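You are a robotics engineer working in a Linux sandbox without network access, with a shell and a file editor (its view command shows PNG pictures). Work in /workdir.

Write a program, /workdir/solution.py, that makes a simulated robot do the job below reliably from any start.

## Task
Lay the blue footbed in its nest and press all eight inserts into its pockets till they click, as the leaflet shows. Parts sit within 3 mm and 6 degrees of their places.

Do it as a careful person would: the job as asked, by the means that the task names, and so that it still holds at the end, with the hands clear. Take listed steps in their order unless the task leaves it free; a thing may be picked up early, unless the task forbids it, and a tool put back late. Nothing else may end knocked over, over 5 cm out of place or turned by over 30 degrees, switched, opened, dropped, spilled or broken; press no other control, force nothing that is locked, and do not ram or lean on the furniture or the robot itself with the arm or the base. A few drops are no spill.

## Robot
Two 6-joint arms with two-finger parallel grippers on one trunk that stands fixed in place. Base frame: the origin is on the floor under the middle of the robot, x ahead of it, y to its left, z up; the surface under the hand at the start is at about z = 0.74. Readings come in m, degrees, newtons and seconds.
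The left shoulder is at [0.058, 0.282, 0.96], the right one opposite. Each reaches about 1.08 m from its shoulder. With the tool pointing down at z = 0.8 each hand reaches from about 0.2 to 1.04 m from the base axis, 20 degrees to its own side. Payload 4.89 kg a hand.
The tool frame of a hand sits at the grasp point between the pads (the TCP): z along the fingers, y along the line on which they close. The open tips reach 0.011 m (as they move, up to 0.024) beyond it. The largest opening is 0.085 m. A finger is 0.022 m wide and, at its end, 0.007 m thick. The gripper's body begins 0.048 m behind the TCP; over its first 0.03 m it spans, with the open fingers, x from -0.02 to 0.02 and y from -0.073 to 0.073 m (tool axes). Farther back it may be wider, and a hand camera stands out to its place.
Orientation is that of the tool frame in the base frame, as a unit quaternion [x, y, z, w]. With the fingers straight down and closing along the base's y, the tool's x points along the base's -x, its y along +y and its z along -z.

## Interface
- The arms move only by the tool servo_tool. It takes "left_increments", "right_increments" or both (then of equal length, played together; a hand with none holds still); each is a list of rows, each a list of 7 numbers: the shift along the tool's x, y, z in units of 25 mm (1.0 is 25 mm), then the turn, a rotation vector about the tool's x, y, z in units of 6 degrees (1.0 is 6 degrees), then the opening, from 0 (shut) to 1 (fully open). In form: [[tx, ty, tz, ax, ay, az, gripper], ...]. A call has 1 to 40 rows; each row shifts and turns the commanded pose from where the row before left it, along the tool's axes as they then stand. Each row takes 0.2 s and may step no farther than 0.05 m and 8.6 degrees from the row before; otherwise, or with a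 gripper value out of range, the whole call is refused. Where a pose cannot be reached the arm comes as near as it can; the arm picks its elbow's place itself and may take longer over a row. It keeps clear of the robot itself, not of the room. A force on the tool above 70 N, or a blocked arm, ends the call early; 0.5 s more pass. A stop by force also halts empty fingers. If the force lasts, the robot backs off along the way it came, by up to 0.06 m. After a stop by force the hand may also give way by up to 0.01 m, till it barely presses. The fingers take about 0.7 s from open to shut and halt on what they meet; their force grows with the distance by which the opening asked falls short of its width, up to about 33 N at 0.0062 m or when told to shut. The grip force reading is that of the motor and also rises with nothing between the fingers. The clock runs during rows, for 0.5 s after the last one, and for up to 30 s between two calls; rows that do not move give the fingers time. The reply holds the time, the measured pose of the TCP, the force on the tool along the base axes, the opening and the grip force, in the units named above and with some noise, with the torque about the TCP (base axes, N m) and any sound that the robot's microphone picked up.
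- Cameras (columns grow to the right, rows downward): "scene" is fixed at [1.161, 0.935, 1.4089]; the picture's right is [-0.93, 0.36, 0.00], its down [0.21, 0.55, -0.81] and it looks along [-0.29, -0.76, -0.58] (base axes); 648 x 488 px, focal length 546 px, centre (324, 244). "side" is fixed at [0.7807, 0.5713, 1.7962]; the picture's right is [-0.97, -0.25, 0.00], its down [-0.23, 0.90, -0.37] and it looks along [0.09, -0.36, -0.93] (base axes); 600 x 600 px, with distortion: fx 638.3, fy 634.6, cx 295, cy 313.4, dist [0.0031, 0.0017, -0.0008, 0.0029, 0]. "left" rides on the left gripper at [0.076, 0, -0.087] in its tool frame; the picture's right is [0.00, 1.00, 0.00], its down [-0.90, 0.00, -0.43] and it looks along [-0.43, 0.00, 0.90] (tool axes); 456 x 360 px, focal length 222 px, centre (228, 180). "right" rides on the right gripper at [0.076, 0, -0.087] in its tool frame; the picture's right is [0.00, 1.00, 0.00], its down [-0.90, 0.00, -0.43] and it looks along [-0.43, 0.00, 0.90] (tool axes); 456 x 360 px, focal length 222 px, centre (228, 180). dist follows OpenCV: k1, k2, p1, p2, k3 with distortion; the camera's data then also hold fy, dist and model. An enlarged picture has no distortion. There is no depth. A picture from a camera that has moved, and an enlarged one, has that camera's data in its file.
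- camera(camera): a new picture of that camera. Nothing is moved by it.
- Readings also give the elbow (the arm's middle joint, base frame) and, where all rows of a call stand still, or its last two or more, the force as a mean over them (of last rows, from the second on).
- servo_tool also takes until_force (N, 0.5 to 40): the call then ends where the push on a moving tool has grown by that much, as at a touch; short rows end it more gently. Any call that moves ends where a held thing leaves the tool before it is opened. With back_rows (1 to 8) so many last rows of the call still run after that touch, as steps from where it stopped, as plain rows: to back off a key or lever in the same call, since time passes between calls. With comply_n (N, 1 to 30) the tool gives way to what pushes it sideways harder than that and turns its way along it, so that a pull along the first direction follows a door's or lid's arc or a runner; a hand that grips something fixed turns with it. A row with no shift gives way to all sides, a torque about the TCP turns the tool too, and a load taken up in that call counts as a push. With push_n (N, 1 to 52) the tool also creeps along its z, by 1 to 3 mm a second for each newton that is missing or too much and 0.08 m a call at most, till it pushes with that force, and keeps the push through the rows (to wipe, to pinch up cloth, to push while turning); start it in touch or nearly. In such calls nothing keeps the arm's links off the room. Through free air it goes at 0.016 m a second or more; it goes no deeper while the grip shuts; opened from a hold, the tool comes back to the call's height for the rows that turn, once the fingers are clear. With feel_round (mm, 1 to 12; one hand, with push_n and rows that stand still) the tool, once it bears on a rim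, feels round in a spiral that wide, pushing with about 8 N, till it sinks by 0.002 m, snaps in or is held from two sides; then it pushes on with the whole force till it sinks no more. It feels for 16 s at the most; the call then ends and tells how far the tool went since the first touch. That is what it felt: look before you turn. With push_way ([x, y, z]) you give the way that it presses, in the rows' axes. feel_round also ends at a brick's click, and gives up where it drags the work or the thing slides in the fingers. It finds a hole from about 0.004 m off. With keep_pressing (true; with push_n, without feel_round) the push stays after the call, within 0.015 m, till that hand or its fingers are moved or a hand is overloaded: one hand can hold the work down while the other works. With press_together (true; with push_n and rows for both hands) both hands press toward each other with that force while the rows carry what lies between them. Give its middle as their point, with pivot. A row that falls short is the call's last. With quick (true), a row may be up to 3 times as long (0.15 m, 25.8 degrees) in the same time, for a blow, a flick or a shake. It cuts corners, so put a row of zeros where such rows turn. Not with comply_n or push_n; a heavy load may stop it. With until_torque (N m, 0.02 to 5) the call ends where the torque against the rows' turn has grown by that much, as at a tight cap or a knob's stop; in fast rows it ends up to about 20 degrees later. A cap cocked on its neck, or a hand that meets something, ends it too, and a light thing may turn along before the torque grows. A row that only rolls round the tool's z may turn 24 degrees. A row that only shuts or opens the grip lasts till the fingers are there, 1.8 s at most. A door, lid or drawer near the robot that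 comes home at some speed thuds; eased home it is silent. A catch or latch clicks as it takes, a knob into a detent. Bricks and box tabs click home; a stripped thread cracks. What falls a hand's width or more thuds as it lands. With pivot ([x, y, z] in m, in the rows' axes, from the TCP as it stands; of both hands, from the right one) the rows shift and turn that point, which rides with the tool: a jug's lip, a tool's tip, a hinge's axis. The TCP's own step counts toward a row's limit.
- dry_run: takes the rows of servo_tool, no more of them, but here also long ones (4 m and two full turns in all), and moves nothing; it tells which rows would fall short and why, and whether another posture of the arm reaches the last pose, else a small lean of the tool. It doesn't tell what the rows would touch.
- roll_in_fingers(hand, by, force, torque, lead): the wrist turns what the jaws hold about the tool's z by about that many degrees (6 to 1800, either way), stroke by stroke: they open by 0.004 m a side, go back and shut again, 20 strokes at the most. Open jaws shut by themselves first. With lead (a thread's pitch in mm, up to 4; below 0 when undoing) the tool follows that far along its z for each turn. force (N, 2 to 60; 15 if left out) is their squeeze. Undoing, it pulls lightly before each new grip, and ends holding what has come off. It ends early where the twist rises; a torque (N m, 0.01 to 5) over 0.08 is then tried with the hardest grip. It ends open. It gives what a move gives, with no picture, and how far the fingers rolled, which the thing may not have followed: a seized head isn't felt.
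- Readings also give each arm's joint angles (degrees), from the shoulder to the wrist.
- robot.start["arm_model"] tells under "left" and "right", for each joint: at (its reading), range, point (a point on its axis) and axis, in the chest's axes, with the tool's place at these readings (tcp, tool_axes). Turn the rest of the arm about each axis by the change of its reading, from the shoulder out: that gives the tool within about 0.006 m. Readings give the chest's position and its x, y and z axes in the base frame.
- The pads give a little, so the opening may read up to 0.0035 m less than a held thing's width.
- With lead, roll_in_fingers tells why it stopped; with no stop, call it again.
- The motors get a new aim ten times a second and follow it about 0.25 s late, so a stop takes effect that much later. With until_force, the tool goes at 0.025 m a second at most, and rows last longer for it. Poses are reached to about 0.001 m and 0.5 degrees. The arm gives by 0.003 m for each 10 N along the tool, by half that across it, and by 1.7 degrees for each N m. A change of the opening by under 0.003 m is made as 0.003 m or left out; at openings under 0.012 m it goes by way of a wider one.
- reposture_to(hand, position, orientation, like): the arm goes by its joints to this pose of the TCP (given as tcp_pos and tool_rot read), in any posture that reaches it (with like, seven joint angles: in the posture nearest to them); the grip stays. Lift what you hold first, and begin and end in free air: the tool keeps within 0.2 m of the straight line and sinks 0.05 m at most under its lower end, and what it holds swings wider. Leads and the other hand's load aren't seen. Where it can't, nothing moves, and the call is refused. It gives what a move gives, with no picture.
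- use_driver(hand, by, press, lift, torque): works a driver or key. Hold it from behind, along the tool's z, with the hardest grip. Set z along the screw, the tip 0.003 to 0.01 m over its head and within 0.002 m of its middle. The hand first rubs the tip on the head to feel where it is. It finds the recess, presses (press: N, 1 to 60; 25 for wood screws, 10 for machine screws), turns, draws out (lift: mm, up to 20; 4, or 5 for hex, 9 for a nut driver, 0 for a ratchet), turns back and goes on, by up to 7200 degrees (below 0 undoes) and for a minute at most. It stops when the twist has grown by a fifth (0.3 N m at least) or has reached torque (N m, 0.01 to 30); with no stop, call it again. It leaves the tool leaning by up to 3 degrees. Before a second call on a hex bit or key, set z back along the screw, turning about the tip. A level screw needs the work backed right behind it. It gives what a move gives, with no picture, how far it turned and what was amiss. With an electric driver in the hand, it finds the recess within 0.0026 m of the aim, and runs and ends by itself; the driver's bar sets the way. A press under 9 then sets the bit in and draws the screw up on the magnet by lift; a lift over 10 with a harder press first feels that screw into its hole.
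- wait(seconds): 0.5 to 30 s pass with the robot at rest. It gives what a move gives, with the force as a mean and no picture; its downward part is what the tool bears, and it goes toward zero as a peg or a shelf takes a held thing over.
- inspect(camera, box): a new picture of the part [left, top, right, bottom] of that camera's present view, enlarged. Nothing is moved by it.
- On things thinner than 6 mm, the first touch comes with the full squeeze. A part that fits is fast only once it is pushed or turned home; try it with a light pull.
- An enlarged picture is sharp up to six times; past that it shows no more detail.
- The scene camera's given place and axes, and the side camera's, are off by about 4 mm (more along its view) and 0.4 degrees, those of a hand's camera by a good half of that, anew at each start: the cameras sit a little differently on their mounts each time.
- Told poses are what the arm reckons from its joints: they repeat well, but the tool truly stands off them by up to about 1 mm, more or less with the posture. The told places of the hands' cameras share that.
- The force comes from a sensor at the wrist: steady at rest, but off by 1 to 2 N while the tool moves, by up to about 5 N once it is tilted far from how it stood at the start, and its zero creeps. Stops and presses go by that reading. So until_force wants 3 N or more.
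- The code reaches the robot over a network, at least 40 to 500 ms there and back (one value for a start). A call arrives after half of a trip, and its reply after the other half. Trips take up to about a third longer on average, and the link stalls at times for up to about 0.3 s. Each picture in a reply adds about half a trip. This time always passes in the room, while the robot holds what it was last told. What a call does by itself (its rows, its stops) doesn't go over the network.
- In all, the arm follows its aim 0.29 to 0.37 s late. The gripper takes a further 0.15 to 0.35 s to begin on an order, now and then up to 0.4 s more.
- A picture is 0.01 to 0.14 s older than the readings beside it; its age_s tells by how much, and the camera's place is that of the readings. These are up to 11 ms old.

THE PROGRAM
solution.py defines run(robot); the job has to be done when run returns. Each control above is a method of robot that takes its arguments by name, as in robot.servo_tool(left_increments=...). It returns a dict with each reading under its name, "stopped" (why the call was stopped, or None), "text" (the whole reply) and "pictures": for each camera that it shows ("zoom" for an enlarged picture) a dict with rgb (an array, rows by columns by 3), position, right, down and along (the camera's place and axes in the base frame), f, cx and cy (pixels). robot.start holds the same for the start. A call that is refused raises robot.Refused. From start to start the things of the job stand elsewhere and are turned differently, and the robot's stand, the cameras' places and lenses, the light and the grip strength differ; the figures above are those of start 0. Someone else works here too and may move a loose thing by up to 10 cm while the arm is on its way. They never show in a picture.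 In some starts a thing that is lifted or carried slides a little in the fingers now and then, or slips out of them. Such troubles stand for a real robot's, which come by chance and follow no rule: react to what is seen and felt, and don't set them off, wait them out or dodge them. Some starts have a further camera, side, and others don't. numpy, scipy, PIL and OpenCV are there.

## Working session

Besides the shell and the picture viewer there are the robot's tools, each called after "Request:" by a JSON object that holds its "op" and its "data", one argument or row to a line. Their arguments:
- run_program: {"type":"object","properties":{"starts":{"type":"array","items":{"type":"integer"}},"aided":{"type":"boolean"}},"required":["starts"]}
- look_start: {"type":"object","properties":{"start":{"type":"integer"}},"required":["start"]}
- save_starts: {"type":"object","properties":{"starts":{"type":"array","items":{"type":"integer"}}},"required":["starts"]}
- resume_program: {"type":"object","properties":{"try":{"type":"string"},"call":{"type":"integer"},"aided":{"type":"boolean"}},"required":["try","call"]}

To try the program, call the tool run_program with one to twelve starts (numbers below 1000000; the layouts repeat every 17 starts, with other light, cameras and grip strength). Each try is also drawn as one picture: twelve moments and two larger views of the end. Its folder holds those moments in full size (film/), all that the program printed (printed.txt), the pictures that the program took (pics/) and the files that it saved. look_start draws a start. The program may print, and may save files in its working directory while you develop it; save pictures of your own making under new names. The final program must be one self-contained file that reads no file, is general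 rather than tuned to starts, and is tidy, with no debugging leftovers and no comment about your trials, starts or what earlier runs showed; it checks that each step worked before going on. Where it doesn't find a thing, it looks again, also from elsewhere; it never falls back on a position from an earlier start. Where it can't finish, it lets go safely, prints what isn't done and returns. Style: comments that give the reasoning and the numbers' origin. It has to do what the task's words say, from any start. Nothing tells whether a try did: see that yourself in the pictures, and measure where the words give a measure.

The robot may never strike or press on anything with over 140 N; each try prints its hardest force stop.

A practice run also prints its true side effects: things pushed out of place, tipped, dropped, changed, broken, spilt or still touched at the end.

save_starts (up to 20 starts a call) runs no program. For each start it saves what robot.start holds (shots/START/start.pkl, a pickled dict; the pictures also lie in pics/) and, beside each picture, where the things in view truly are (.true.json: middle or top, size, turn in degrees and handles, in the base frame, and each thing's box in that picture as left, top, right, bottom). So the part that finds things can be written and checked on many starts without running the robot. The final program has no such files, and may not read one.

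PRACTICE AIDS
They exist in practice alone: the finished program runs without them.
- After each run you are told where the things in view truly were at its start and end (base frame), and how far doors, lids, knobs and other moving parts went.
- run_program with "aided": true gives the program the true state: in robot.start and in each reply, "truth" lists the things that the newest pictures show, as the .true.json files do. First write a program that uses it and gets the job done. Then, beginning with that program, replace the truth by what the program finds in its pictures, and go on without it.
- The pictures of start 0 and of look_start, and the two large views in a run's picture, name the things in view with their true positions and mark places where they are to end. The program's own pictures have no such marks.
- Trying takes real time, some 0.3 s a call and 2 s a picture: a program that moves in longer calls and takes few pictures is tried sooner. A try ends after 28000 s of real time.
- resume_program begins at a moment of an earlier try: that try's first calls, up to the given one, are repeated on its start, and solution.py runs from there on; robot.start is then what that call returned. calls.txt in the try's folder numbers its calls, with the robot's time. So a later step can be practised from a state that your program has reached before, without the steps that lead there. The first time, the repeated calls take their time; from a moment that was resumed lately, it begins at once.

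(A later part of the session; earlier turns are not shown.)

```bash
cd /workdir && cat src/00_head.py src/10_geometry.py src/20_parts.py src/30_arm.py
```

```text
"""Lay the blue footbed in its nest and press the eight inserts into its pockets."""
import collections
import functools
import itertools
import typing

import cv2
import numpy as np
from scipy.linalg import block_diag
from scipy.optimize import least_squares
from scipy.spatial import KDTree
from scipy.spatial.transform import Rotation

# ---------------------------------------------------------------------------------- geometry
MM = 0.001
UP = np.array([0.0, 0.0, 1.0])


def turn(vector):
    """Rotation matrix of a rotation vector in degrees."""
    return Rotation.from_rotvec(np.radians(vector)).as_matrix()


def turn_vector(matrix):
    """Rotation vector, in degrees, of a rotation matrix."""
    return np.degrees(Rotation.from_matrix(matrix).as_rotvec())


def heading(vector):
    return np.degrees(np.arctan2(vector[1], vector[0]))


def direction(degrees):
    return np.array([np.cos(np.radians(degrees)), np.sin(np.radians(degrees)), 0.0])


def wrap(degrees):
    return (degrees + 180) % 360 - 180


def lift(points, z=0.0):
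    """Plane points as points in space."""
    return np.column_stack([points, np.full(len(points), z)])


class Pose:
    """A rigid placement; `@` chains it with another one or carries points along."""

    def __init__(self, t=(0, 0, 0), R=np.eye(3)):
        self.t, self.R = np.array(t, float), np.array(R, float)

    @classmethod
    def flat(cls, t, yaw):
        return cls(t, turn(yaw * UP))

    def __matmul__(self, other):
        if isinstance(other, Pose):
            return Pose(self @ other.t, self.R @ other.R)
        return np.asarray(other) @ self.R.T + self.t

    def inverse(self):
        return Pose(-self.t @ self.R, self.R.T)

    def shifted(self, shift):
        return Pose(self.t + shift, self.R)

    def raised(self, height):
        return self.shifted(height * UP)

    def at_height(self, z):
        return self.raised(z - self.t[2])

    def offset_from(self, other):
        """Shift (m) and turn (degrees), in base axes, that lead from `other` to this pose."""
        return self.t - other.t, turn_vector(self.R @ other.R.T)

    def toward(self, other, share):
        shift, spin = other.offset_from(self)
        return Pose(self.t + share * shift, turn(share * spin) @ self.R)

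    @property
    def yaw(self):
        return heading(self.R[:, 0])

    @property
    def tilt(self):
        """Degrees by which the z axis is off the vertical, whether it points up or down."""
        return np.degrees(np.arccos(min(1.0, abs(self.R[2, 2]))))


def resample(polygon, step):
    """Evenly spaced points round a closed polygon, counter-clockwise."""
    if cv2.contourArea(np.float32(polygon), True) < 0:
        polygon = polygon[::-1]
    closed = np.vstack([polygon, polygon[:1]])
    way = np.r_[0, np.cumsum(np.linalg.norm(np.diff(closed, axis=0), axis=1))]
    at = np.linspace(0, way[-1], int(round(way[-1] / step)), endpoint=False)
    return np.column_stack([np.interp(at, way, closed[:, i]) for i in (0, 1)])


def outward(outline):
    """Outward normals of a counter-clockwise outline."""
    along = np.roll(outline, -1, 0) - np.roll(outline, 1, 0)
    along /= np.linalg.norm(along, axis=1, keepdims=True)
    return np.column_stack([along[:, 1], -along[:, 0]])


def traced(text, step=MM):
    """An outline from corner points written as "x,y x,y ..." in millimetres."""
    return resample(MM * np.array([pair.split(",") for pair in text.split()], float), step)


def circle(diameter):
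    angles = np.linspace(0, 2 * np.pi, 96, endpoint=False)
    return diameter / 2 * np.column_stack([np.cos(angles), np.sin(angles)])


def rectangle(length, width, step=MM):
    return resample(np.array([[-1, -1], [1, -1], [1, 1], [-1, 1]]) * [length / 2, width / 2], step)


class Edges(typing.NamedTuple):
    """Points on the edges of flat faces, with the outward normals of their walls and their faces."""
    points: np.ndarray
    normals: np.ndarray
    faces: np.ndarray
    wall: float     # its height, or 0 if there are only faces that look up

    @classmethod
    def of(cls, outline, holes=(), foot=None, wall=0.0, raised=()):
        """The top face lies at z = 0; `raised` are the outlines of further faces, with their heights."""
        loops = [(outline, 0.0, 1, 1)] + [(hole, 0.0, -1, 1) for hole in holes]
        loops += [(loop, z, 1, 1) for loop, z in raised] + ([(foot, -wall, 1, -1)] if wall else [])
        columns = zip(*[(lift(loop, z), lift(out * outward(loop)), lift(0 * loop, up))
                        for loop, z, out, up in loops])
        return cls(*map(np.vstack, columns), wall)

    def moved(self, pose):
        return Edges(pose @ self.points, self.normals @ pose.R.T, self.faces @ pose.R.T, self.wall)

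    def squashed(self, middle, axis, scale):
        """The edges of a soft part that is pressed together along the axis."""
        shrink = (1 - scale) * np.outer((self.points - middle) @ axis, axis * [1, 1, 0])
        return self._replace(points=self.points - shrink)

    def clear_from(self, eye, width):
        """Which points lie on a face that shows, or else on a wall that looks wider than `width`."""
        rays = eye - self.points
        face, wall = (rays * self.faces).sum(1), (rays * self.normals).sum(1)
        return (face > 0) | (self.wall * wall > -width * face) | (self.wall == 0)


# ------------------------------------------------------------------------------------- parts
# Outlines were traced in enlarged hand-camera pictures. A thing's frame has its origin in the
# middle of its top face, z up and x toward the toe.
SOLE = traced("""
    137.5,1.5 137.2,5.5 136.2,11.5 134.5,17.2 132.8,20.9 130.8,24.3 128.4,27.5 125.7,30.5
    121.0,34.3 116.0,37.6 110.7,40.3 103.3,43.5 97.7,45.5 90.0,47.9 86.1,48.8 76.3,50.6
    72.3,50.9 60.3,50.4 52.3,49.4 44.4,48.0 15.0,41.9 1.2,39.3 -8.8,38.1 -18.8,37.4 -28.8,37.6
    -38.8,38.7 -50.7,40.6 -72.4,44.6 -82.3,46.0 -88.3,46.4 -96.3,46.5 -102.3,45.6 -106.2,44.8
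    -110.1,43.7 -115.6,41.3 -119.1,39.3 -122.3,37.0 -126.8,33.0 -130.7,28.4 -132.9,25.0
    -134.8,21.5 -136.8,15.8 -137.1,13.8 -137.5,9.7 -137.4,7.7 -137.0,5.7 -135.3,-0.1 -132.5,-5.4
    -128.9,-10.2 -124.6,-14.4 -119.8,-18.0 -114.5,-20.8 -108.9,-23.0 -101.2,-25.0 -93.3,-26.3
    -65.3,-28.4 -57.3,-29.3 -51.3,-30.2 -33.7,-34.0 3.2,-43.7 18.8,-47.2 26.7,-48.7 34.7,-49.8
    40.6,-50.4 48.6,-50.9 54.6,-50.9 60.6,-50.7 70.6,-49.8 74.6,-49.2 84.3,-46.8 90.0,-45.0
    101.3,-40.8 104.8,-38.9 113.3,-33.5 119.8,-28.7 125.7,-23.4 129.6,-18.8 133.0,-13.8
    134.8,-10.2 136.7,-4.5 137.1,-2.5""", 2 * MM)
RIB = traced("""
    -27.9,2.4 -27.9,-2.4 -27.6,-3.7 -26.9,-4.9 -25.7,-5.7 -24.4,-5.95 24.4,-5.95 25.7,-5.7
    26.9,-4.9 27.6,-3.7 27.9,-2.4 27.9,2.4 27.6,3.7 26.9,4.9 25.7,5.7 24.4,5.95 -24.4,5.95
    -25.7,5.7 -26.9,4.9 -27.6,3.7""")
GREEN = traced("""
    26.0,18.6 24.9,19.9 24.2,20.3 23.4,20.7 22.6,20.9 21.8,20.9 18.5,20.8 16.1,20.6 5.6,19.2
    1.6,18.5 -21.4,13.1 -23.9,12.6 -24.6,12.4 -25.3,11.9 -25.9,11.4 -26.3,10.7 -26.6,9.9
    -26.8,8.3 -26.9,6.6 -26.9,-14.5 -26.7,-16.2 -26.4,-17.8 -26.1,-18.5 -25.6,-19.2 -25.0,-19.7
    -24.4,-20.2 -23.6,-20.5 -22.9,-20.7 -21.2,-20.9 21.9,-20.9 23.5,-20.5 24.2,-20.2 24.8,-19.7
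    25.9,-18.5 26.2,-17.9 26.7,-16.3 26.9,-14.7 26.9,16.3 26.7,17.1""")
YELLOW = traced("""
    -21.5,18.4 -22.0,17.7 -22.4,17.0 -22.6,16.2 -22.9,14.7 -22.9,-11.9 -22.7,-13.5 -22.3,-15.1
    -22.0,-15.9 -21.5,-16.6 -20.9,-17.1 -18.6,-18.1 -17.0,-18.6 -11.4,-19.3 -5.8,-19.7 6.3,-20.1
    18.4,-19.2 20.0,-18.7 20.7,-18.3 21.9,-17.2 22.3,-16.5 22.5,-15.7 22.9,-13.3 22.9,14.1
    22.7,15.7 22.3,17.2 21.9,17.9 20.8,19.0 20.1,19.4 19.4,19.7 17.8,20.0 17.0,20.1 -17.0,20.1
    -18.6,19.9 -19.4,19.8 -20.2,19.4 -20.9,19.0""")
PURPLE = traced("""
    -21.4,16.6 -21.8,15.9 -22.0,15.1 -22.2,13.5 -22.2,-12.9 -22.0,-14.5 -21.8,-15.3 -21.4,-16.0
    -20.3,-17.2 -19.6,-17.7 -18.8,-18.0 -18.0,-18.2 -16.4,-18.4 16.5,-18.4 18.1,-18.3 19.7,-17.8
    20.4,-17.4 21.4,-16.2 22.0,-14.7 22.3,-13.1 22.3,-3.2 21.9,-1.7 21.3,-0.2 20.9,0.5 20.4,1.1
    14.2,6.6 12.8,7.4 7.0,10.6 -12.2,17.7 -13.8,18.0 -17.9,18.4 -18.7,18.4 -19.5,18.2 -20.2,17.7""")
PINK = traced("""
    -21.7,-16.5 -20.7,-17.8 -20.2,-18.4 -19.6,-18.8 -18.8,-19.1 -18.0,-19.2 -16.4,-19.0
    -14.1,-18.4 -4.2,-14.6 0.9,-12.1 4.3,-10.0 13.7,-3.6 19.1,1.2 20.7,3.0 21.1,3.7 22.2,5.9
    22.4,6.7 22.4,7.5 21.9,14.8 21.6,16.4 21.2,17.1 20.8,17.7 20.1,18.2 19.4,18.6 18.6,18.8
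    17.0,19.1 -16.2,19.2 -17.9,19.0 -18.7,18.9 -20.2,18.2 -20.8,17.7 -21.8,16.4 -22.1,15.7
    -22.3,14.9 -22.4,13.3 -22.4,-13.4 -22.2,-15.0""")


class Part:
    """A prism as it lies: its upper face's outline, its thickness, and how far its foot is drawn in.

    `twins` are the turns about z, in degrees, that leave it the same; None if it is round.
    """

    def __init__(self, colour, outline, thick=9 * MM, holes=(), twins=(0,), taper=0.0):
        self.colour, self.outline, self.thick = colour, outline, thick
        self.holes, self.twins = holes, twins
        self.normals, self.tree = outward(outline), KDTree(outline)
        foot = outline - taper * self.normals
        self.edges, self.all_edges = Edges.of(outline, holes), Edges.of(outline, holes, foot, thick)
        self.radius = np.linalg.norm(outline, axis=1).max()
        self.corners = np.vstack([lift(outline[::2]), lift(foot[::2], -thick)])
        self.kind, self.top, self.shapes = self, UP, [self]

    def shape_of(self, kind, top):
        """Declares this to be another part that has toppled, so that its top faces `top`."""
        self.kind, self.top = kind, np.array(top, float)
        kind.shapes.append(self)
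        return self

    def outside(self, points):
        """How far points of its own frame lie outside the outline, and that side's normals."""
        nearest = self.tree.query(points[..., :2])[1]
        normals = self.normals[nearest]
        return ((points[..., :2] - self.outline[nearest]) * normals).sum(-1), normals

    def covers(self, point):
        return self.outside(point)[0] < 3 * MM


class Slot:
    """An insert, the place of its middle in the footbed, and the height of its pocket's rim (mm)."""

    def __init__(self, name, part, x, y, rim=0):
        self.name, self.part, self.rim = name, part, rim * MM
        self.place = Pose([x * MM, y * MM, part.thick - POCKET_DEPTH])
        self.pocket = part.outline + PLAY * part.normals + self.place.t[:2]


class Footbed(Part):
    def __init__(self):
        self.slots = [slot for slot in SLOTS if not slot.rim]
        super().__init__("blue", SOLE, holes=[slot.pocket for slot in self.slots])
        self.fill([])

    def fill(self, seated):
        """Seated inserts hide their pockets' rims, and show their own edges instead."""
        self.all_edges = Edges.of(
            SOLE, [slot.pocket for slot in self.slots if slot not in seated],
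            raised=[(slot.part.outline + slot.place.t[:2], slot.place.t[2]) for slot in seated])


POCKET_DEPTH = 6 * MM   # the blue layer; it lies on a 3 mm base
SNAP = 1.2 * MM         # an insert that has dropped in stands so proud, until it is pressed
PLAY = 0.6 * MM         # between an insert and its pocket, on each side
RING_PART = Part("orange", circle(40.8 * MM), holes=[circle(19.2 * MM)], twins=None)
PLUG_PART = Part("red", circle(18 * MM), thick=12 * MM, twins=None, taper=1.1 * MM)
RIB_PART = Part("white", RIB, twins=(0, 180))
YELLOW_PART, GREEN_PART = Part("yellow", YELLOW), Part("green", GREEN)
PINK_PART, PURPLE_PART = Part("pink", PINK), Part("purple", PURPLE)
# The two narrow inserts may topple.
RIB_ON_SIDE = Part("white", rectangle(55 * MM, 9 * MM), thick=11.9 * MM,
                   twins=(0, 180)).shape_of(RIB_PART, [0, 1, 0])
PLUG_ON_TOP = Part("red", circle(15.8 * MM), thick=12 * MM,
                   twins=None, taper=-1.1 * MM).shape_of(PLUG_PART, -UP)
PLUG_ON_SIDE = Part("red", rectangle(17.5 * MM, 12 * MM), thick=18 * MM).shape_of(PLUG_PART, [0, 1, 0])
PLUG_ON_SIDE.edges = PLUG_ON_SIDE.all_edges = PLUG_PART.all_edges.moved(
    Pose([0, 6 * MM, -9 * MM], turn([-90, 0, 0])))
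SLOTS = [  # in the order of the leaflet
    Slot("heel ring", RING_PART, -98.1, 10.3),
    Slot("heel plug", PLUG_PART, -98.1, 10.3, rim=3),   # its pocket is the hole in the ring
    Slot("first arch rib", RIB_PART, -36.1, 11.7),
    Slot("second arch rib", RIB_PART, -36.1, -7.4),
    Slot("yellow ball cushion", YELLOW_PART, 49.0, -24.2),
    Slot("green ball cushion", GREEN_PART, 44.9, 23.2),
    Slot("pink toe cushion", PINK_PART, 101.5, -20.5),
    Slot("purple toe cushion", PURPLE_PART, 101.4, 23.4),
]
FOOTBED = Footbed()
BOARD = Part("not blue", rectangle(0.17, 0.25, 4 * MM), thick=8 * MM, twins=(0, 180))
# The board under the footbed lies at a slant to it; this covers it either way.
FOOTBED_BOARD = Part("not blue", rectangle(0.30, 0.20, 4 * MM), thick=16 * MM)

# The nest is a plate with a dark sole printed on it and six pins round that.
NEST_PLATE = Part("not blue", rectangle(0.306, 0.127, 2 * MM), thick=12 * MM)
NEST_MARK = Part("not blue", SOLE - 0.3 * MM * outward(SOLE))
MARK_PLACE = Pose([0, 0, 0.6 * MM])     # the print stands a little over what the fingers feel
BED_PLACE = Pose([0, 0, FOOTBED.thick])
PIN = Part("not blue", circle(8 * MM), thick=11 * MM)
PIN_PLACES = [Pose([x * MM, y * MM, PIN.thick])
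              for x, y in ((-142, 9), (142, 2.5), (-95, -31), (-98, 51), (72, -55), (74, 55))]

# The leaflet is an A3 sheet that leans back by 28 degrees, on a stand. Its frame lies in the
# sheet, in the middle of the lower edge, with y up the sheet.
LEAFLET = Part("white", rectangle(0.42, 0.297, 4 * MM) + [0, 0.297 / 2], thick=0.1)
LEAFLET_LEAN = Pose(R=turn([90 - 28, 0, 0]))


# --------------------------------------------------------------------------------------- arm
FULLY_OPEN = 0.085
PAD_HALF_WIDTH = 0.011
FINGER_THICK = 0.007
MOST_STRETCH = 0.811    # the two long links measure 0.817 m together
MOST_ROLL = 170         # the last joint ends at 175 degrees


def tip_reach(opening):
    """How far the fingertips stand beyond the TCP: 11 mm when open, 24 mm when shut.

    The pads swing on 57.5 mm links that stand 37 mm out and 44 mm forward when fully open.
    """
    out = 0.037 - (FULLY_OPEN - opening) / 2
    return 0.011 + np.sqrt(0.0575 ** 2 - out ** 2) - 0.044


def pointing_down(yaw, lean=0.0):
    """Tool axes with the camera behind and the fingers leaning ahead, as seen along `yaw`."""
    return turn(yaw * UP) @ turn([0, -lean, 0]) @ np.diag([-1.0, 1.0, -1.0])


def fingertips_on(point, yaw, lean, opening):
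    """The tool's pose with the fingertips on the point; leaning fingers bear on their low edge."""
    R = pointing_down(yaw, lean)
    return Pose(point - R @ [min(lean, 4) * 2.5 * MM, 0, tip_reach(opening)], R)


def in_fingers(points, opening, margin):
    """Which points (tool frame) lie within `margin` of the fingers or their links."""
    x, y, back = abs(points[..., 0]), abs(points[..., 1]), tip_reach(opening) - points[..., 2]
    outer = opening / 2 + FINGER_THICK + 0.2 * np.maximum(back, 0)
    pads = ((x < PAD_HALF_WIDTH + margin) & (back > -margin)
            & (y > opening / 2 - margin) & (y < outer + margin))
    links = ((x < 0.02 + margin) & (back > 0.036 - margin) & (y < 0.073 + margin)
             & ((y > min(opening / 2, 0.01) - margin) | (points[..., 2] < margin - 0.048)))
    return pads | links


class Arm:
    """Turns poses in the base frame into servo rows, and keeps the newest readings."""

    def __init__(self, robot, side):
        self.robot, self.side = robot, side
        self.sounds = set()         # what the microphone has picked up, until it is dealt with
        self.read(robot.start)
        self.aim = self.pose        # the commanded pose, which the rows build on
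        self.jaws = FULLY_OPEN      # the commanded opening
        self.base = np.add(robot.start["chest position"], robot.start["arm_model"][side]["point"][0])

    def read(self, reply):
        def reading(name):
            return reply[f"{self.side}_{name}"]
        self.pose = Pose(reading("tcp_pos"), Rotation.from_quat(reading("tool_rot")).as_matrix())
        self.opening = reading("opening")
        # Empty fingers read under 1 N unless they are shut on each other.
        self.gripping = reading("grip_force") > 2 and self.opening > 3 * MM
        self.stopped = reply.get("stopped")
        for line in reply["text"].splitlines():
            if line.startswith("heard"):
                self.sounds.update(line.replace(",", " ").split()[1:])

    def heard(self, *sounds):
        """Whether one of the sounds has come since this was last asked."""
        came = self.sounds.intersection(sounds)
        self.sounds -= came
        return bool(came)

    def posture(self, pose):
        """For the left arm: how far the wrist is from the shoulder, and the last joint's angle.

        From the arm's model: the tool is 242 mm long, the wrist 100 mm, and the tool's axis
        passes 134 mm beside the plane of the two long links.
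        """
        wrist = pose.t - 0.242 * pose.R[:, 2] - self.base
        swing = heading(wrist) + np.degrees(np.arcsin(0.1341 / max(np.hypot(*wrist[:2]), 0.1341)))
        link = np.cross(direction(swing + 90), pose.R[:, 2])
        link /= np.linalg.norm(link)
        wrist += 0.1 * link
        return np.hypot(wrist @ direction(swing), wrist[2]), heading(link @ pose.R)

    def reaches(self, pose):
        stretch, roll = self.posture(pose)
        return stretch < MOST_STRETCH and abs(roll) < MOST_ROLL

    def follow(self, poses, **guard):
        """One row to each of the poses. Returns whether all were run."""
        for first in range(0, len(poses), 40):
            path = [self.aim] + poses[first:first + 40]
            steps = [before.inverse() @ after for before, after in zip(path, path[1:])]
            rows = [[*step.t / 0.025, *turn_vector(step.R) / 6, self.jaws / FULLY_OPEN] for step in steps]
            rows = {f"{self.side}_increments": np.array(rows).tolist()}
            self.read(self.robot.servo_tool(**rows, **guard))
            if self.stopped:
                # The commanded pose stays on the path, as far along as the tool got.
                passed = [before.toward(after, share) for before, after in zip(path, path[1:])
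                          for share in np.linspace(0, 1, 11)]
                self.aim = min(passed, key=lambda pose: np.linalg.norm(pose.t - self.pose.t))
                return False
            self.aim = path[-1]
        return True

    def line(self, *goals, step=0.02, **guard):
        """Straight from goal to goal in rows of `step` and 7 degrees, and a row to settle in."""
        poses = []
        for start, goal in zip((self.aim, *goals), goals):
            shift, spin = goal.offset_from(start)
            count = int(max(np.linalg.norm(shift) / step, np.linalg.norm(spin) / 7)) + 1
            poses += [start.toward(goal, (i + 1) / count) for i in range(count)]
        return self.follow(poses + poses[-1:], **guard)

    def feel(self, goal, force=3.0):
        """Goes toward the goal at 10 mm a second. Returns whether it met something."""
        return not self.line(goal, step=2 * MM, until_force=force)

    def trust_reading(self):
        """In free air the tool is where it is commanded, so the reading corrects the books.

        It is taken whole where it is off by more than the arm's 1 mm and 0.5 degrees.
        """
        shift, spin = self.pose.offset_from(self.aim)
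        astray = np.linalg.norm(shift) > 1.3 * MM or np.linalg.norm(spin) > 0.7
        self.aim = self.aim.toward(self.pose, 1.0 if astray else 0.3)

    def set_jaws(self, opening):
        self.jaws = float(np.clip(opening, 0, FULLY_OPEN))
        self.follow([self.aim])
```

```bash
cd /workdir && cat src/40_vision.py src/50_search.py
```

```text
# ------------------------------------------------------------------------------------ vision
def told_camera(picture):
    axes = np.array([picture[name] for name in ("right", "down", "along")]).T
    return Pose(picture["position"], Rotation.from_matrix(axes).as_matrix())


class View:
    """A picture; one of the hand camera also knows the state of the hand."""

    def __init__(self, picture, tool=None, opening=None, lever=None, mount=Pose()):
        self.told = told_camera(picture)
        if tool:
            # The camera's place is taken from the tool's, so that a held part has one and the
            # same place in the hand in every view.
            self.told = Pose(tool.t + self.told.R @ lever, self.told.R)
        self.camera = self.told @ mount
        self.tool, self.opening = tool, opening
        self.f = picture["f"]
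        self.centre = np.array([picture["cx"], picture["cy"]]) - 0.5  # pixel centres are whole
        self.rgb = picture["rgb"]
        self.size = np.array(self.rgb.shape[1::-1])
        # The root evens out the contrast of edges in light and in shadow.
        self.tone = cv2.GaussianBlur(np.sqrt(self.rgb.astype(np.float32) + 8), (0, 0), 0.8)

    def project(self, points):
        seen = self.camera.inverse() @ points
        return self.f * seen[..., :2] / np.maximum(seen[..., 2:], MM) + self.centre

    def on_plane(self, pixels, z):
        """Where the rays through these pixels meet the height z."""
        rays = lift((np.asarray(pixels) - self.centre) / self.f, 1.0) @ self.camera.R.T
        return self.camera.t + rays * (z - self.camera.t[2]) / np.minimum(rays[:, 2:], -0.2)

    def pixel_size(self, point):
        return (self.camera.inverse() @ point)[2] / self.f

    def behind_fingers(self, points, margin):
        """Follows each ray through the slab in which the fingers move."""
        to_tool = self.tool.inverse()
        eye, points = to_tool @ self.camera.t, to_tool @ points
        hidden = np.zeros(points.shape[:-1], bool)
        for x in (0.02, PAD_HALF_WIDTH, 0.0, -PAD_HALF_WIDTH):
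            share = (eye[0] - x) / np.maximum(eye[0] - points[..., :1], eye[0] - x)
            hidden |= in_fingers(eye + share * (points - eye), self.opening, margin)
        return hidden

    def shows(self, points, margin, covers=()):
        """Which points are in the picture, and not behind the fingers or a convex cover."""
        pixels = self.project(points)
        shown = ((pixels > 5) & (pixels < self.size - 6)).all(-1)
        if self.tool:
            shown &= ~self.behind_fingers(points, margin)
        if len(covers):
            mask = np.zeros(self.size[::-1], np.uint8)
            for cover in covers:
                hull = cv2.convexHull(np.int32(np.clip(self.project(cover), -9999, 9999)))
                width = int(2 * margin / self.pixel_size(cover.mean(0)))
                cv2.fillConvexPoly(mask, hull, 1)
                cv2.polylines(mask, [hull], True, 1, int(np.clip(width, 1, 99)))
            column, row = np.int32(np.clip(pixels, 0, self.size - 1)).T
            shown &= mask[row, column] == 0
        return shown

    def find_edges(self, edges, index, reach):
        """Searches across these points of the edges, from the face outward, for the first sharp step.

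        The first one is the face's own edge; its side wall and shadow come farther out.
        Returns the indices at which a step was found, its pixels, and the search directions.
        """
        points, normals = edges.points[index], edges.normals[index]
        pixels = self.project(points)
        along = self.project(points + 0.1 * MM * np.cross(edges.faces[index], normals)) - pixels
        along /= np.linalg.norm(along, axis=1, keepdims=True) + 1e-9
        across = along[:, ::-1] * [1, -1]
        away = self.project(points + 0.1 * MM * normals) - pixels
        across *= np.sign((away * across).sum(1, keepdims=True))
        span = int(np.clip(reach / self.pixel_size(points.mean(0)), 1, 40)) + 2
        steps = np.arange(-span, span + 0.1, 0.5)
        grid = np.float32(pixels[:, None, None] + steps[:, None, None] * across[:, None, None]
                          + np.arange(-2, 3)[:, None] * along[:, None, None])
        profile = cv2.remap(self.tone, grid.reshape(len(pixels), -1, 2), None, cv2.INTER_LINEAR,
                            borderMode=cv2.BORDER_REPLICATE)
        profile = profile.reshape(len(pixels), len(steps), 5, 3).mean(2)
        slope = np.linalg.norm(profile[:, 4:] - profile[:, :-4], axis=2)
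        before, middle, after = slope[:, :-2], slope[:, 1:-1], slope[:, 2:]
        floor = 0.35 * np.maximum(slope.max(1, keepdims=True), 1)  # over grain and soft shadows
        peaks = (middle >= before) & (middle > after) & (middle > floor)
        first = np.arange(len(pixels)), peaks.argmax(1)
        bend = np.minimum(before[first] - 2 * middle[first] + after[first], -1e-6)
        offset = steps[3:-3][first[1]] + 0.25 * (before[first] - after[first]) / bend
        found = peaks.any(1)
        return index[found], (pixels + offset[:, None] * across)[found], across[found]


def within(side, height, tilt, yaw, axes=np.eye(3)):
    """The stiffness that holds a fit within so many millimetres and degrees of its prior.

    `side` and `tilt` may each be a pair, for the first two of the axes.
    """
    shifts, turns = [*np.broadcast_to(side, 2), height], [*np.broadcast_to(tilt, 2), yaw]
    scaled = np.kron(np.eye(2), axes) / np.r_[MM * np.array(shifts), np.radians(turns)]
    return scaled @ scaled.T


def share_of(result):
    return result[-1]


def fit(edges, prior, stiffness, views, reach=4 * MM, covers=()):
    """The pose that lays the edges on the steps in the views, and the share that then agrees.

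    The search narrows from `reach` to half a millimetre. The arm is off its told pose by up to
    1 mm, differently in each posture, so each view after the first gets a small offset of its own.
    """
    pose, share, offsets = prior, 0.0, np.zeros((len(views), 3))
    leeway = np.repeat([0.001 * MM] + [0.7 * MM] * (len(views) - 1), 3)
    stiffness = block_diag(stiffness, np.diag(leeway ** -2))
    for span in np.repeat(np.geomspace(reach, 0.5 * MM, 4), 2):
        sightings, expected = [], 0
        for view, offset, own in zip(views, offsets, np.eye(len(views))):
            placed = edges.moved(pose.shifted(offset))
            clear = placed.clear_from(view.camera.t, span + MM)
            shown = np.flatnonzero(clear & view.shows(placed.points, 0.6 * MM, covers))
            expected += len(shown)
            if len(shown):
                sightings.append((view, own, *view.find_edges(placed, shown, span)))
        if expected < 15:
            return pose, 0.0
        for _ in range(3):
            shift, spin = pose.offset_from(prior)
            matrix, pull, agree = stiffness, -stiffness @ np.r_[shift, np.radians(spin), offsets.flat], 0
            for view, own, index, pixels, across in sightings:
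                # A step and the camera span a plane in which the edge's point has to lie.
                level = (across * (pixels - view.centre)).sum(1) / view.f
                planes = np.column_stack([across, -level]) @ view.camera.R.T
                arms = edges.points[index] @ pose.R.T
                miss = ((pose.t + own @ offsets + arms - view.camera.t) * planes).sum(1)
                rates = np.hstack([planes, np.cross(arms, planes), np.kron(own, planes)])
                noise = max(0.25 * MM, 0.7 * view.pixel_size(pose.t))
                # Light shifts a whole stretch of an edge alike, so a dozen points count as one.
                weight = 1 / (1 + (miss / max(span / 3, noise / 2)) ** 2) / (12 * noise ** 2)
                matrix = matrix + rates.T @ (weight[:, None] * rates)
                pull = pull - rates.T @ (weight * miss)
                agree += np.exp(-0.5 * (miss / noise) ** 2).sum()
            step = np.linalg.solve(matrix, pull).reshape(-1, 3)
            pose, offsets = Pose(pose.t + step[0], turn(np.degrees(step[1])) @ pose.R), offsets + step[2:]
            share = agree / expected
    return pose, share


class Eye:
    """The camera on the working hand."""

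    def __init__(self, arm):
        self.arm = arm
        self.mount = Pose()     # from where the camera is said to be to where it is
        picture = arm.robot.start["pictures"][arm.side]
        self.in_tool = arm.pose.inverse() @ told_camera(picture)
        first = self.as_view(picture)
        self.lens = first.f, first.centre, first.size

    def as_view(self, picture):
        return View(picture, self.arm.pose, self.arm.opening, self.in_tool.t @ self.in_tool.R, self.mount)

    def wide(self):
        return self.as_view(self.arm.robot.camera(camera=self.arm.side)["pictures"][self.arm.side])

    def close(self, point, radius):
        """An enlarged picture of a ball round the point."""
        f, centre, size = self.lens
        seen = (self.arm.pose @ self.in_tool @ self.mount).inverse() @ point
        half = size / 2 * np.clip(2 * f * radius / seen[2] / size[1], 1 / 6, 1)
        middle = np.clip(f * seen[:2] / seen[2] + centre, half, size - half)
        box = [float(value) for value in (*(middle - half), *(middle + half))]
        return self.as_view(self.arm.robot.inspect(camera=self.arm.side, box=box)["pictures"]["zoom"])

    def calibrate(self, views, edges, pose):
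        """Finds the mount from views of one level face, taken with the hand turned differently.

        The face's height is known by touch. The mount is said to be off by about 2.5 mm and
        0.25 degrees, which serves as the prior. Returns the face's pose.
        """
        def arrange(x):
            mount = Pose(x[:3] * MM, turn(x[3:6]))
            for view in views:
                view.camera = view.told @ mount
            return mount, Pose.flat(pose.t + [x[6] * MM, x[7] * MM, 0], pose.yaw + x[8])

        def misses(x):
            face = arrange(x)[1]
            return np.concatenate(
                [((view.project(face @ edges.points[index]) - pixels) * across).sum(1)
                 * view.pixel_size(face.t) / MM for view, index, pixels, across in sightings]
                + [x[:3] / 2.5 * 0.3, x[3:6] / 0.25 * 0.3])

        x = np.zeros(9)
        for span in (8, 5, 3, 1.5, 1):
            placed = edges.moved(arrange(x)[1])
            shown = [np.flatnonzero(view.shows(placed.points, 3 * MM)) for view in views]
            sightings = [(view, *view.find_edges(placed, index, span * MM))
                         for view, index in zip(views, shown)]
            x = least_squares(misses, x, loss="cauchy", f_scale=span / 3).x
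        self.mount, face = arrange(x)
        return face


# ------------------------------------------------------------------------------------ search
# Colours as (log R/G, log B/G), which light and shade hardly change. They were read off the
# hand camera's pictures, and are used after the cast has been taken off at the table's wood.
COLOURS = {
    "blue": (-0.36, 0.39), "purple": (0.35, 0.48), "pink": (0.49, 0.09), "red": (0.97, -0.14),
    "orange": (0.58, -0.65), "yellow": (0.22, -1.07), "green": (-0.43, -0.75),
    "mat": (-0.30, -0.18), "white": (0.04, -0.07), "beige": (0.14, -0.27), "wood": (0.27, -0.36),
}
# Search scores: a perfect match gets 2, its edges or its colour alone at most 1. A part that
# leans, or lies in glare, may be only faintly like itself.
LIKELY, FAINT = 0.85, 0.5


def chroma(rgb):
    logs = np.log(cv2.GaussianBlur(np.float32(rgb), (0, 0), 0.7) + 3)
    return logs[..., ::2] - logs[..., 1:2]


def colour_cast(views):
    """By how much the wood, which fills most of a survey, is off its usual colour."""
    offs = np.vstack([chroma(view.rgb)[view.rgb.max(2) > 40] for view in views]) - COLOURS["wood"]
    cast = np.zeros(2)
    for _ in range(4):
        cast = np.median(offs[np.linalg.norm(offs - cast, axis=1) < 0.2], axis=0)
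    return np.float32(cast)


def has_colour(part, pose, views, cast):
    """Whether some view shows the part's colour just inside its outline; glare shifts it by up to 0.4."""
    for view in views:
        pixels = view.project(pose @ lift(part.outline - 2 * MM * part.normals))
        column, row = np.int32(np.clip(pixels, 0, view.size - 1)).T
        colour = np.median(chroma(view.rgb)[row, column], axis=0) - cast
        if np.linalg.norm(colour - COLOURS[part.colour]) < 0.5:
            return True
    return False


class TopView:
    """A square piece of a view, redrawn from straight above at the height of its middle."""

    def __init__(self, view, middle, half, cell, cast):
        self.middle, self.cell, self.half = np.array(middle), cell, int(half / cell)
        rows, columns = np.indices((2 * self.half + 1,) * 2)
        self.points = self.point(columns, rows)
        self.valid = view.shows(self.points, 2 * MM)
        blur = max(0.3, 0.4 * cell / view.pixel_size(self.middle))
        self.rgb = cv2.remap(cv2.GaussianBlur(np.float32(view.rgb), (0, 0), blur),
                             np.float32(view.project(self.points)), None, cv2.INTER_LINEAR)
        offs = (chroma(self.rgb) - cast)[:, :, None] - np.float32(list(COLOURS.values()))
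        closeness = -(offs ** 2).sum(-1) / (2 * 0.12 ** 2)
        odds = np.exp(closeness - closeness.max(-1, keepdims=True))
        odds *= self.valid[..., None] / odds.sum(-1, keepdims=True)
        self.colour = dict(zip(COLOURS, np.moveaxis(odds, -1, 0)))
        self.colour["not blue"] = -self.colour["blue"]
        # The nest's steel has no hue either, but it is darker than the whitest thing within 3 cm.
        light = self.rgb.min(2)
        whitest = cv2.dilate(cv2.blur(light * (self.colour["white"] > 0.5), (2, 2)),
                             np.ones((2 * int(0.03 / cell) + 1,) * 2))
        self.colour["white"] *= np.minimum(light / (whitest + 1), 1) ** 2
        # Edge directions as doubled angles, so that it doesn't matter which side is lighter.
        tone = cv2.GaussianBlur(np.sqrt(self.rgb + 8), (0, 0), 0.8)
        dx, dy = cv2.Sobel(tone, -1, 1, 0) / 8, cv2.Sobel(tone, -1, 0, 1) / 8
        gain = self.valid / ((dx ** 2 + dy ** 2).sum(-1) + 0.2 ** 2)
        self.grain = np.dstack([(dx ** 2 - dy ** 2).sum(-1) * gain, 2 * (dx * dy).sum(-1) * gain])

    def point(self, column, row):
        return self.middle + self.cell * np.stack([column - self.half, row - self.half, 0 * row], -1)

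    def stencil(self, part, yaw):
        """Rewards the colour inside the outline, its lack just outside, and edges along it.

        What is far from the middle counts most, or any long stripe would pass for a rib.
        """
        band = max(2, int(5 * MM / self.cell))
        half = int(part.radius / self.cell) + band + 2
        spin = turn(yaw * UP)[:2, :2]
        inside = np.zeros((2 * half + 1,) * 2, np.uint8)
        loops = [loop @ spin.T / self.cell + half for loop in (part.outline, *part.holes)]
        cv2.fillPoly(inside, [np.int32(16 * loop) for loop in loops], 1, shift=4)
        weight = ((np.indices(inside.shape) - half) ** 2).sum(0)
        disc = cv2.getStructuringElement(cv2.MORPH_ELLIPSE, (2 * band + 1,) * 2)
        around = weight * (cv2.dilate(inside, disc) - inside)
        stencil = np.zeros(inside.shape + (3,), np.float32)
        stencil[..., 0] = inside / inside.sum() - around / around.sum()
        column, row = np.int32(np.vstack(loops).round()).T
        x, y = spin @ part.edges.normals[:, :2].T
        shares = weight[row, column, None] / weight[row, column].sum()
        np.add.at(stencil, (row, column), shares * np.column_stack([0 * x, x * x - y * y, 2 * x * y]))
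        return stencil

    def search(self, part, step, count=3, apart=None, pull=0.0):
        """The best places for a part, as (score, pose); a perfect match scores 2.

        A place within the outline of a better one doesn't count, unless it is turned `apart`.
        Each metre from the middle costs `pull` in the ranking.
        """
        image = np.float32(np.dstack([self.colour[part.colour], self.grain]))
        yaws = np.arange(0, 360 / len(part.twins), step) if part.twins else np.zeros(1)
        scores = []
        for yaw in yaws:
            stencil = self.stencil(part, yaw)
            padded = cv2.copyMakeBorder(image, *[len(stencil) // 2] * 4, cv2.BORDER_CONSTANT)
            scores.append(cv2.matchTemplate(padded, stencil, cv2.TM_CCORR))
        scores, found = np.array(scores), []
        handicap = pull * np.linalg.norm(self.points - self.middle, axis=-1)
        for _ in range(count):
            index, row, column = np.unravel_index((scores - handicap).argmax(), scores.shape)
            pose = Pose.flat(self.point(column, row), yaws[index])
            found.append((float(scores[index, row, column]), pose))
            outline = (pose @ lift(part.outline) - self.middle)[:, :2] / self.cell + self.half
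            covered = cv2.fillPoly(np.zeros(self.valid.shape, np.uint8), [np.int32(outline.round())], 1)
            alike = abs(wrap(yaws - yaws[index])) < (apart or 360)
            scores[alike[:, None, None] & (covered > 0)] = -1
        return found


def best_places(views, part, z, cast, count=3):
    """Where in these wide views the part most likely lies, best first, as (score, pose)."""
    large = part.radius > 0.05
    found = []
    for view in views:
        middle = view.on_plane([view.size * [0.5, 0.42]], z)[0]
        span = 1.05 * (view.camera.t[2] - z)
        cell = min(span / 110 if large else span / 170, 4 * MM)
        found += TopView(view, middle, span, cell, cast).search(part, 4 if large else 18, count)
    return sorted(found, key=lambda hit: -hit[0])


def crossing(rays):
    """The point nearest to lines given as (origin, a second point)."""
    matrix, pull = np.zeros((3, 3)), np.zeros(3)
    for origin, through in rays:
        way = (through - origin) / np.linalg.norm(through - origin)
        across = np.eye(3) - np.outer(way, way)
        matrix, pull = matrix + across, pull + across @ origin
    return np.linalg.solve(matrix + 1e-6 * np.eye(3), pull + 1e-6 * rays[0][1])


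def exact_pose(part, guesses, views, near, cast):
    """Fits each guess, a shape of the part with its edges, to views from different sides.

    It may lean on something, so the fits are begun level and then tilted, at the likeliest
    yaws. Returns the best guess, its pose and its share.
    """
    cell, middle, best = max(0.7 * MM, part.radius / 60), near, (*guesses[0], Pose(near), 0.0)
    for _ in range(2):  # the first round finds the height, without which the stencil's size is off
        tops = [TopView(view, middle, part.radius + 0.02, cell, cast) for view in views]
        found = [top.search(part, 5, 3, apart=20, pull=25) for top in tops]
        middle = crossing([(view.camera.t, hits[0][1].t) for view, hits in zip(views, found)])
        if np.linalg.norm(middle - near) > 0.035 or min(hits[0][0] for hits in found) < FAINT:
            return best
    likely = {round(pose.yaw) % 360 for score, pose in found[0] if score >= 0.7 * found[0][0][0]}
    if part.twins == (0,) and part is not FOOTBED:  # a cushion looks much the same half a turn round
        likely |= {(yaw + 180) % 360 for yaw in likely}
    for slope in {PLUG_PART: (0, 18, 36), FOOTBED: (0, 5)}.get(part, (0, 18)):
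        for shape, edges in guesses:
            yaws = likely if part.twins else range(0, 360, 30) if shape.twins else [0]
            sides = range(0, 360, 180 if shape is PLUG_ON_SIDE else 45) if slope else [0]
            stiffness = within(10, 5, 15, 20 if shape.twins else 0.1)
            # The match may have caught the top face, or the whole body with its side wall.
            for yaw, side, height in itertools.product(yaws, sides, (0, shape.thick / 2)):
                start = Pose.flat(middle, yaw) @ Pose(R=turn(slope * direction(side))) @ Pose(height * UP)
                if all((view.camera.t - start.t) @ start.R[:, 2] > 0.03 for view in views):
                    pose, share = fit(edges, start, stiffness, views, max(3.5 * MM, 3 * cell))
                    if share > share_of(best) and pose.tilt < 45:   # beyond that it is another shape
                        best = shape, edges, pose, share
        if share_of(best) > 0.8:
            break
    return best


def find_patch(views, colour, z, cast):
    """Points on the rim of the largest patch of that colour, if it is larger than any insert."""
    largest, rim = 150, np.zeros((0, 3))    # cells of 5 mm; the largest insert covers 85
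    for view in views:
        top = TopView(view, view.on_plane([view.size / 2], z)[0], 0.45, 5 * MM, cast)
        mask = cv2.morphologyEx(np.uint8(top.colour[colour] > 0.7), cv2.MORPH_OPEN, np.ones((5, 5)))
        for patch in cv2.findContours(mask, cv2.RETR_EXTERNAL, cv2.CHAIN_APPROX_SIMPLE)[0]:
            if cv2.contourArea(patch) > largest:
                largest, rim = cv2.contourArea(patch), top.point(*cv2.convexHull(patch)[:, 0].T)
    return rim


def find_board(views, z, cast):
    """The inserts' board is wood on wood, and is sought where most of them lie. Returns pose and share."""
    cushions = RING_PART, YELLOW_PART, GREEN_PART, PINK_PART, PURPLE_PART
    middle = np.median([best_places(views, part, z, cast, 1)[0][1].t for part in cushions], axis=0)
    hits = [TopView(view, middle, 0.22, 3 * MM, cast).search(BOARD, 4, 1, pull=1)[0] for view in views]
    return max((fit(BOARD.edges, pose, within(10, 0.5, 0.1, 4), views, 8 * MM) for _, pose in hits),
               key=share_of)


def find_leaflet(views, table):
    """Tries all places on the table for a sheet that is whiter just inside its rim than outside.

    Returns its pose, and the share of its rim that agrees.
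    """
    rim, normals = LEAFLET.edges.points[::12], LEAFLET.edges.normals[::12]
    probes = np.array([rim - 15 * MM * normals, rim + 15 * MM * normals])
    places = lift(np.mgrid[0.4:1.5:0.012, -0.7:0.9:0.012].reshape(2, -1).T, table)
    whiteness = []
    for view in views:
        # The weakest colour channel is high only on white; closing wipes out the print.
        white = cv2.morphologyEx(view.rgb.min(2), cv2.MORPH_CLOSE, np.ones((5, 5)))
        rays = view.on_plane(np.indices(view.size).reshape(2, -1).T, table)
        shown = view.shows(rays, 3 * MM).reshape(view.size).T
        whiteness.append(np.where(shown, np.log(white + 10.0), np.nan).astype(np.float32))
    candidates = []
    for yaw in range(-180, 1, 4):   # it faces the robot's side of the table
        points = np.float32(places[:, None, None] + Pose.flat([0, 0, 0], yaw) @ LEAFLET_LEAN @ probes)
        score = 0
        for view, white in zip(views, whiteness):
            pixels = np.float32(view.project(points)).reshape(len(places), -1, 2)
            seen = cv2.remap(white, pixels, None, cv2.INTER_NEAREST, borderValue=np.nan)
            step = seen[:, :len(rim)] - seen[:, len(rim):]
            score = score + np.nansum(np.clip(step / 0.3, -1, 1) - 0.3, axis=1)
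        candidates.append((score.max(), Pose.flat(places[score.argmax()], yaw) @ LEAFLET_LEAN))
    # The print makes edges inside the sheet, so the search runs from outside inward.
    edges = LEAFLET.edges._replace(normals=-LEAFLET.edges.normals)
    return max((fit(edges, pose, within(20, 2, 0.5, 3), views, 15 * MM)
                for _, pose in sorted(candidates, key=lambda hit: -hit[0])[:3]), key=share_of)
```

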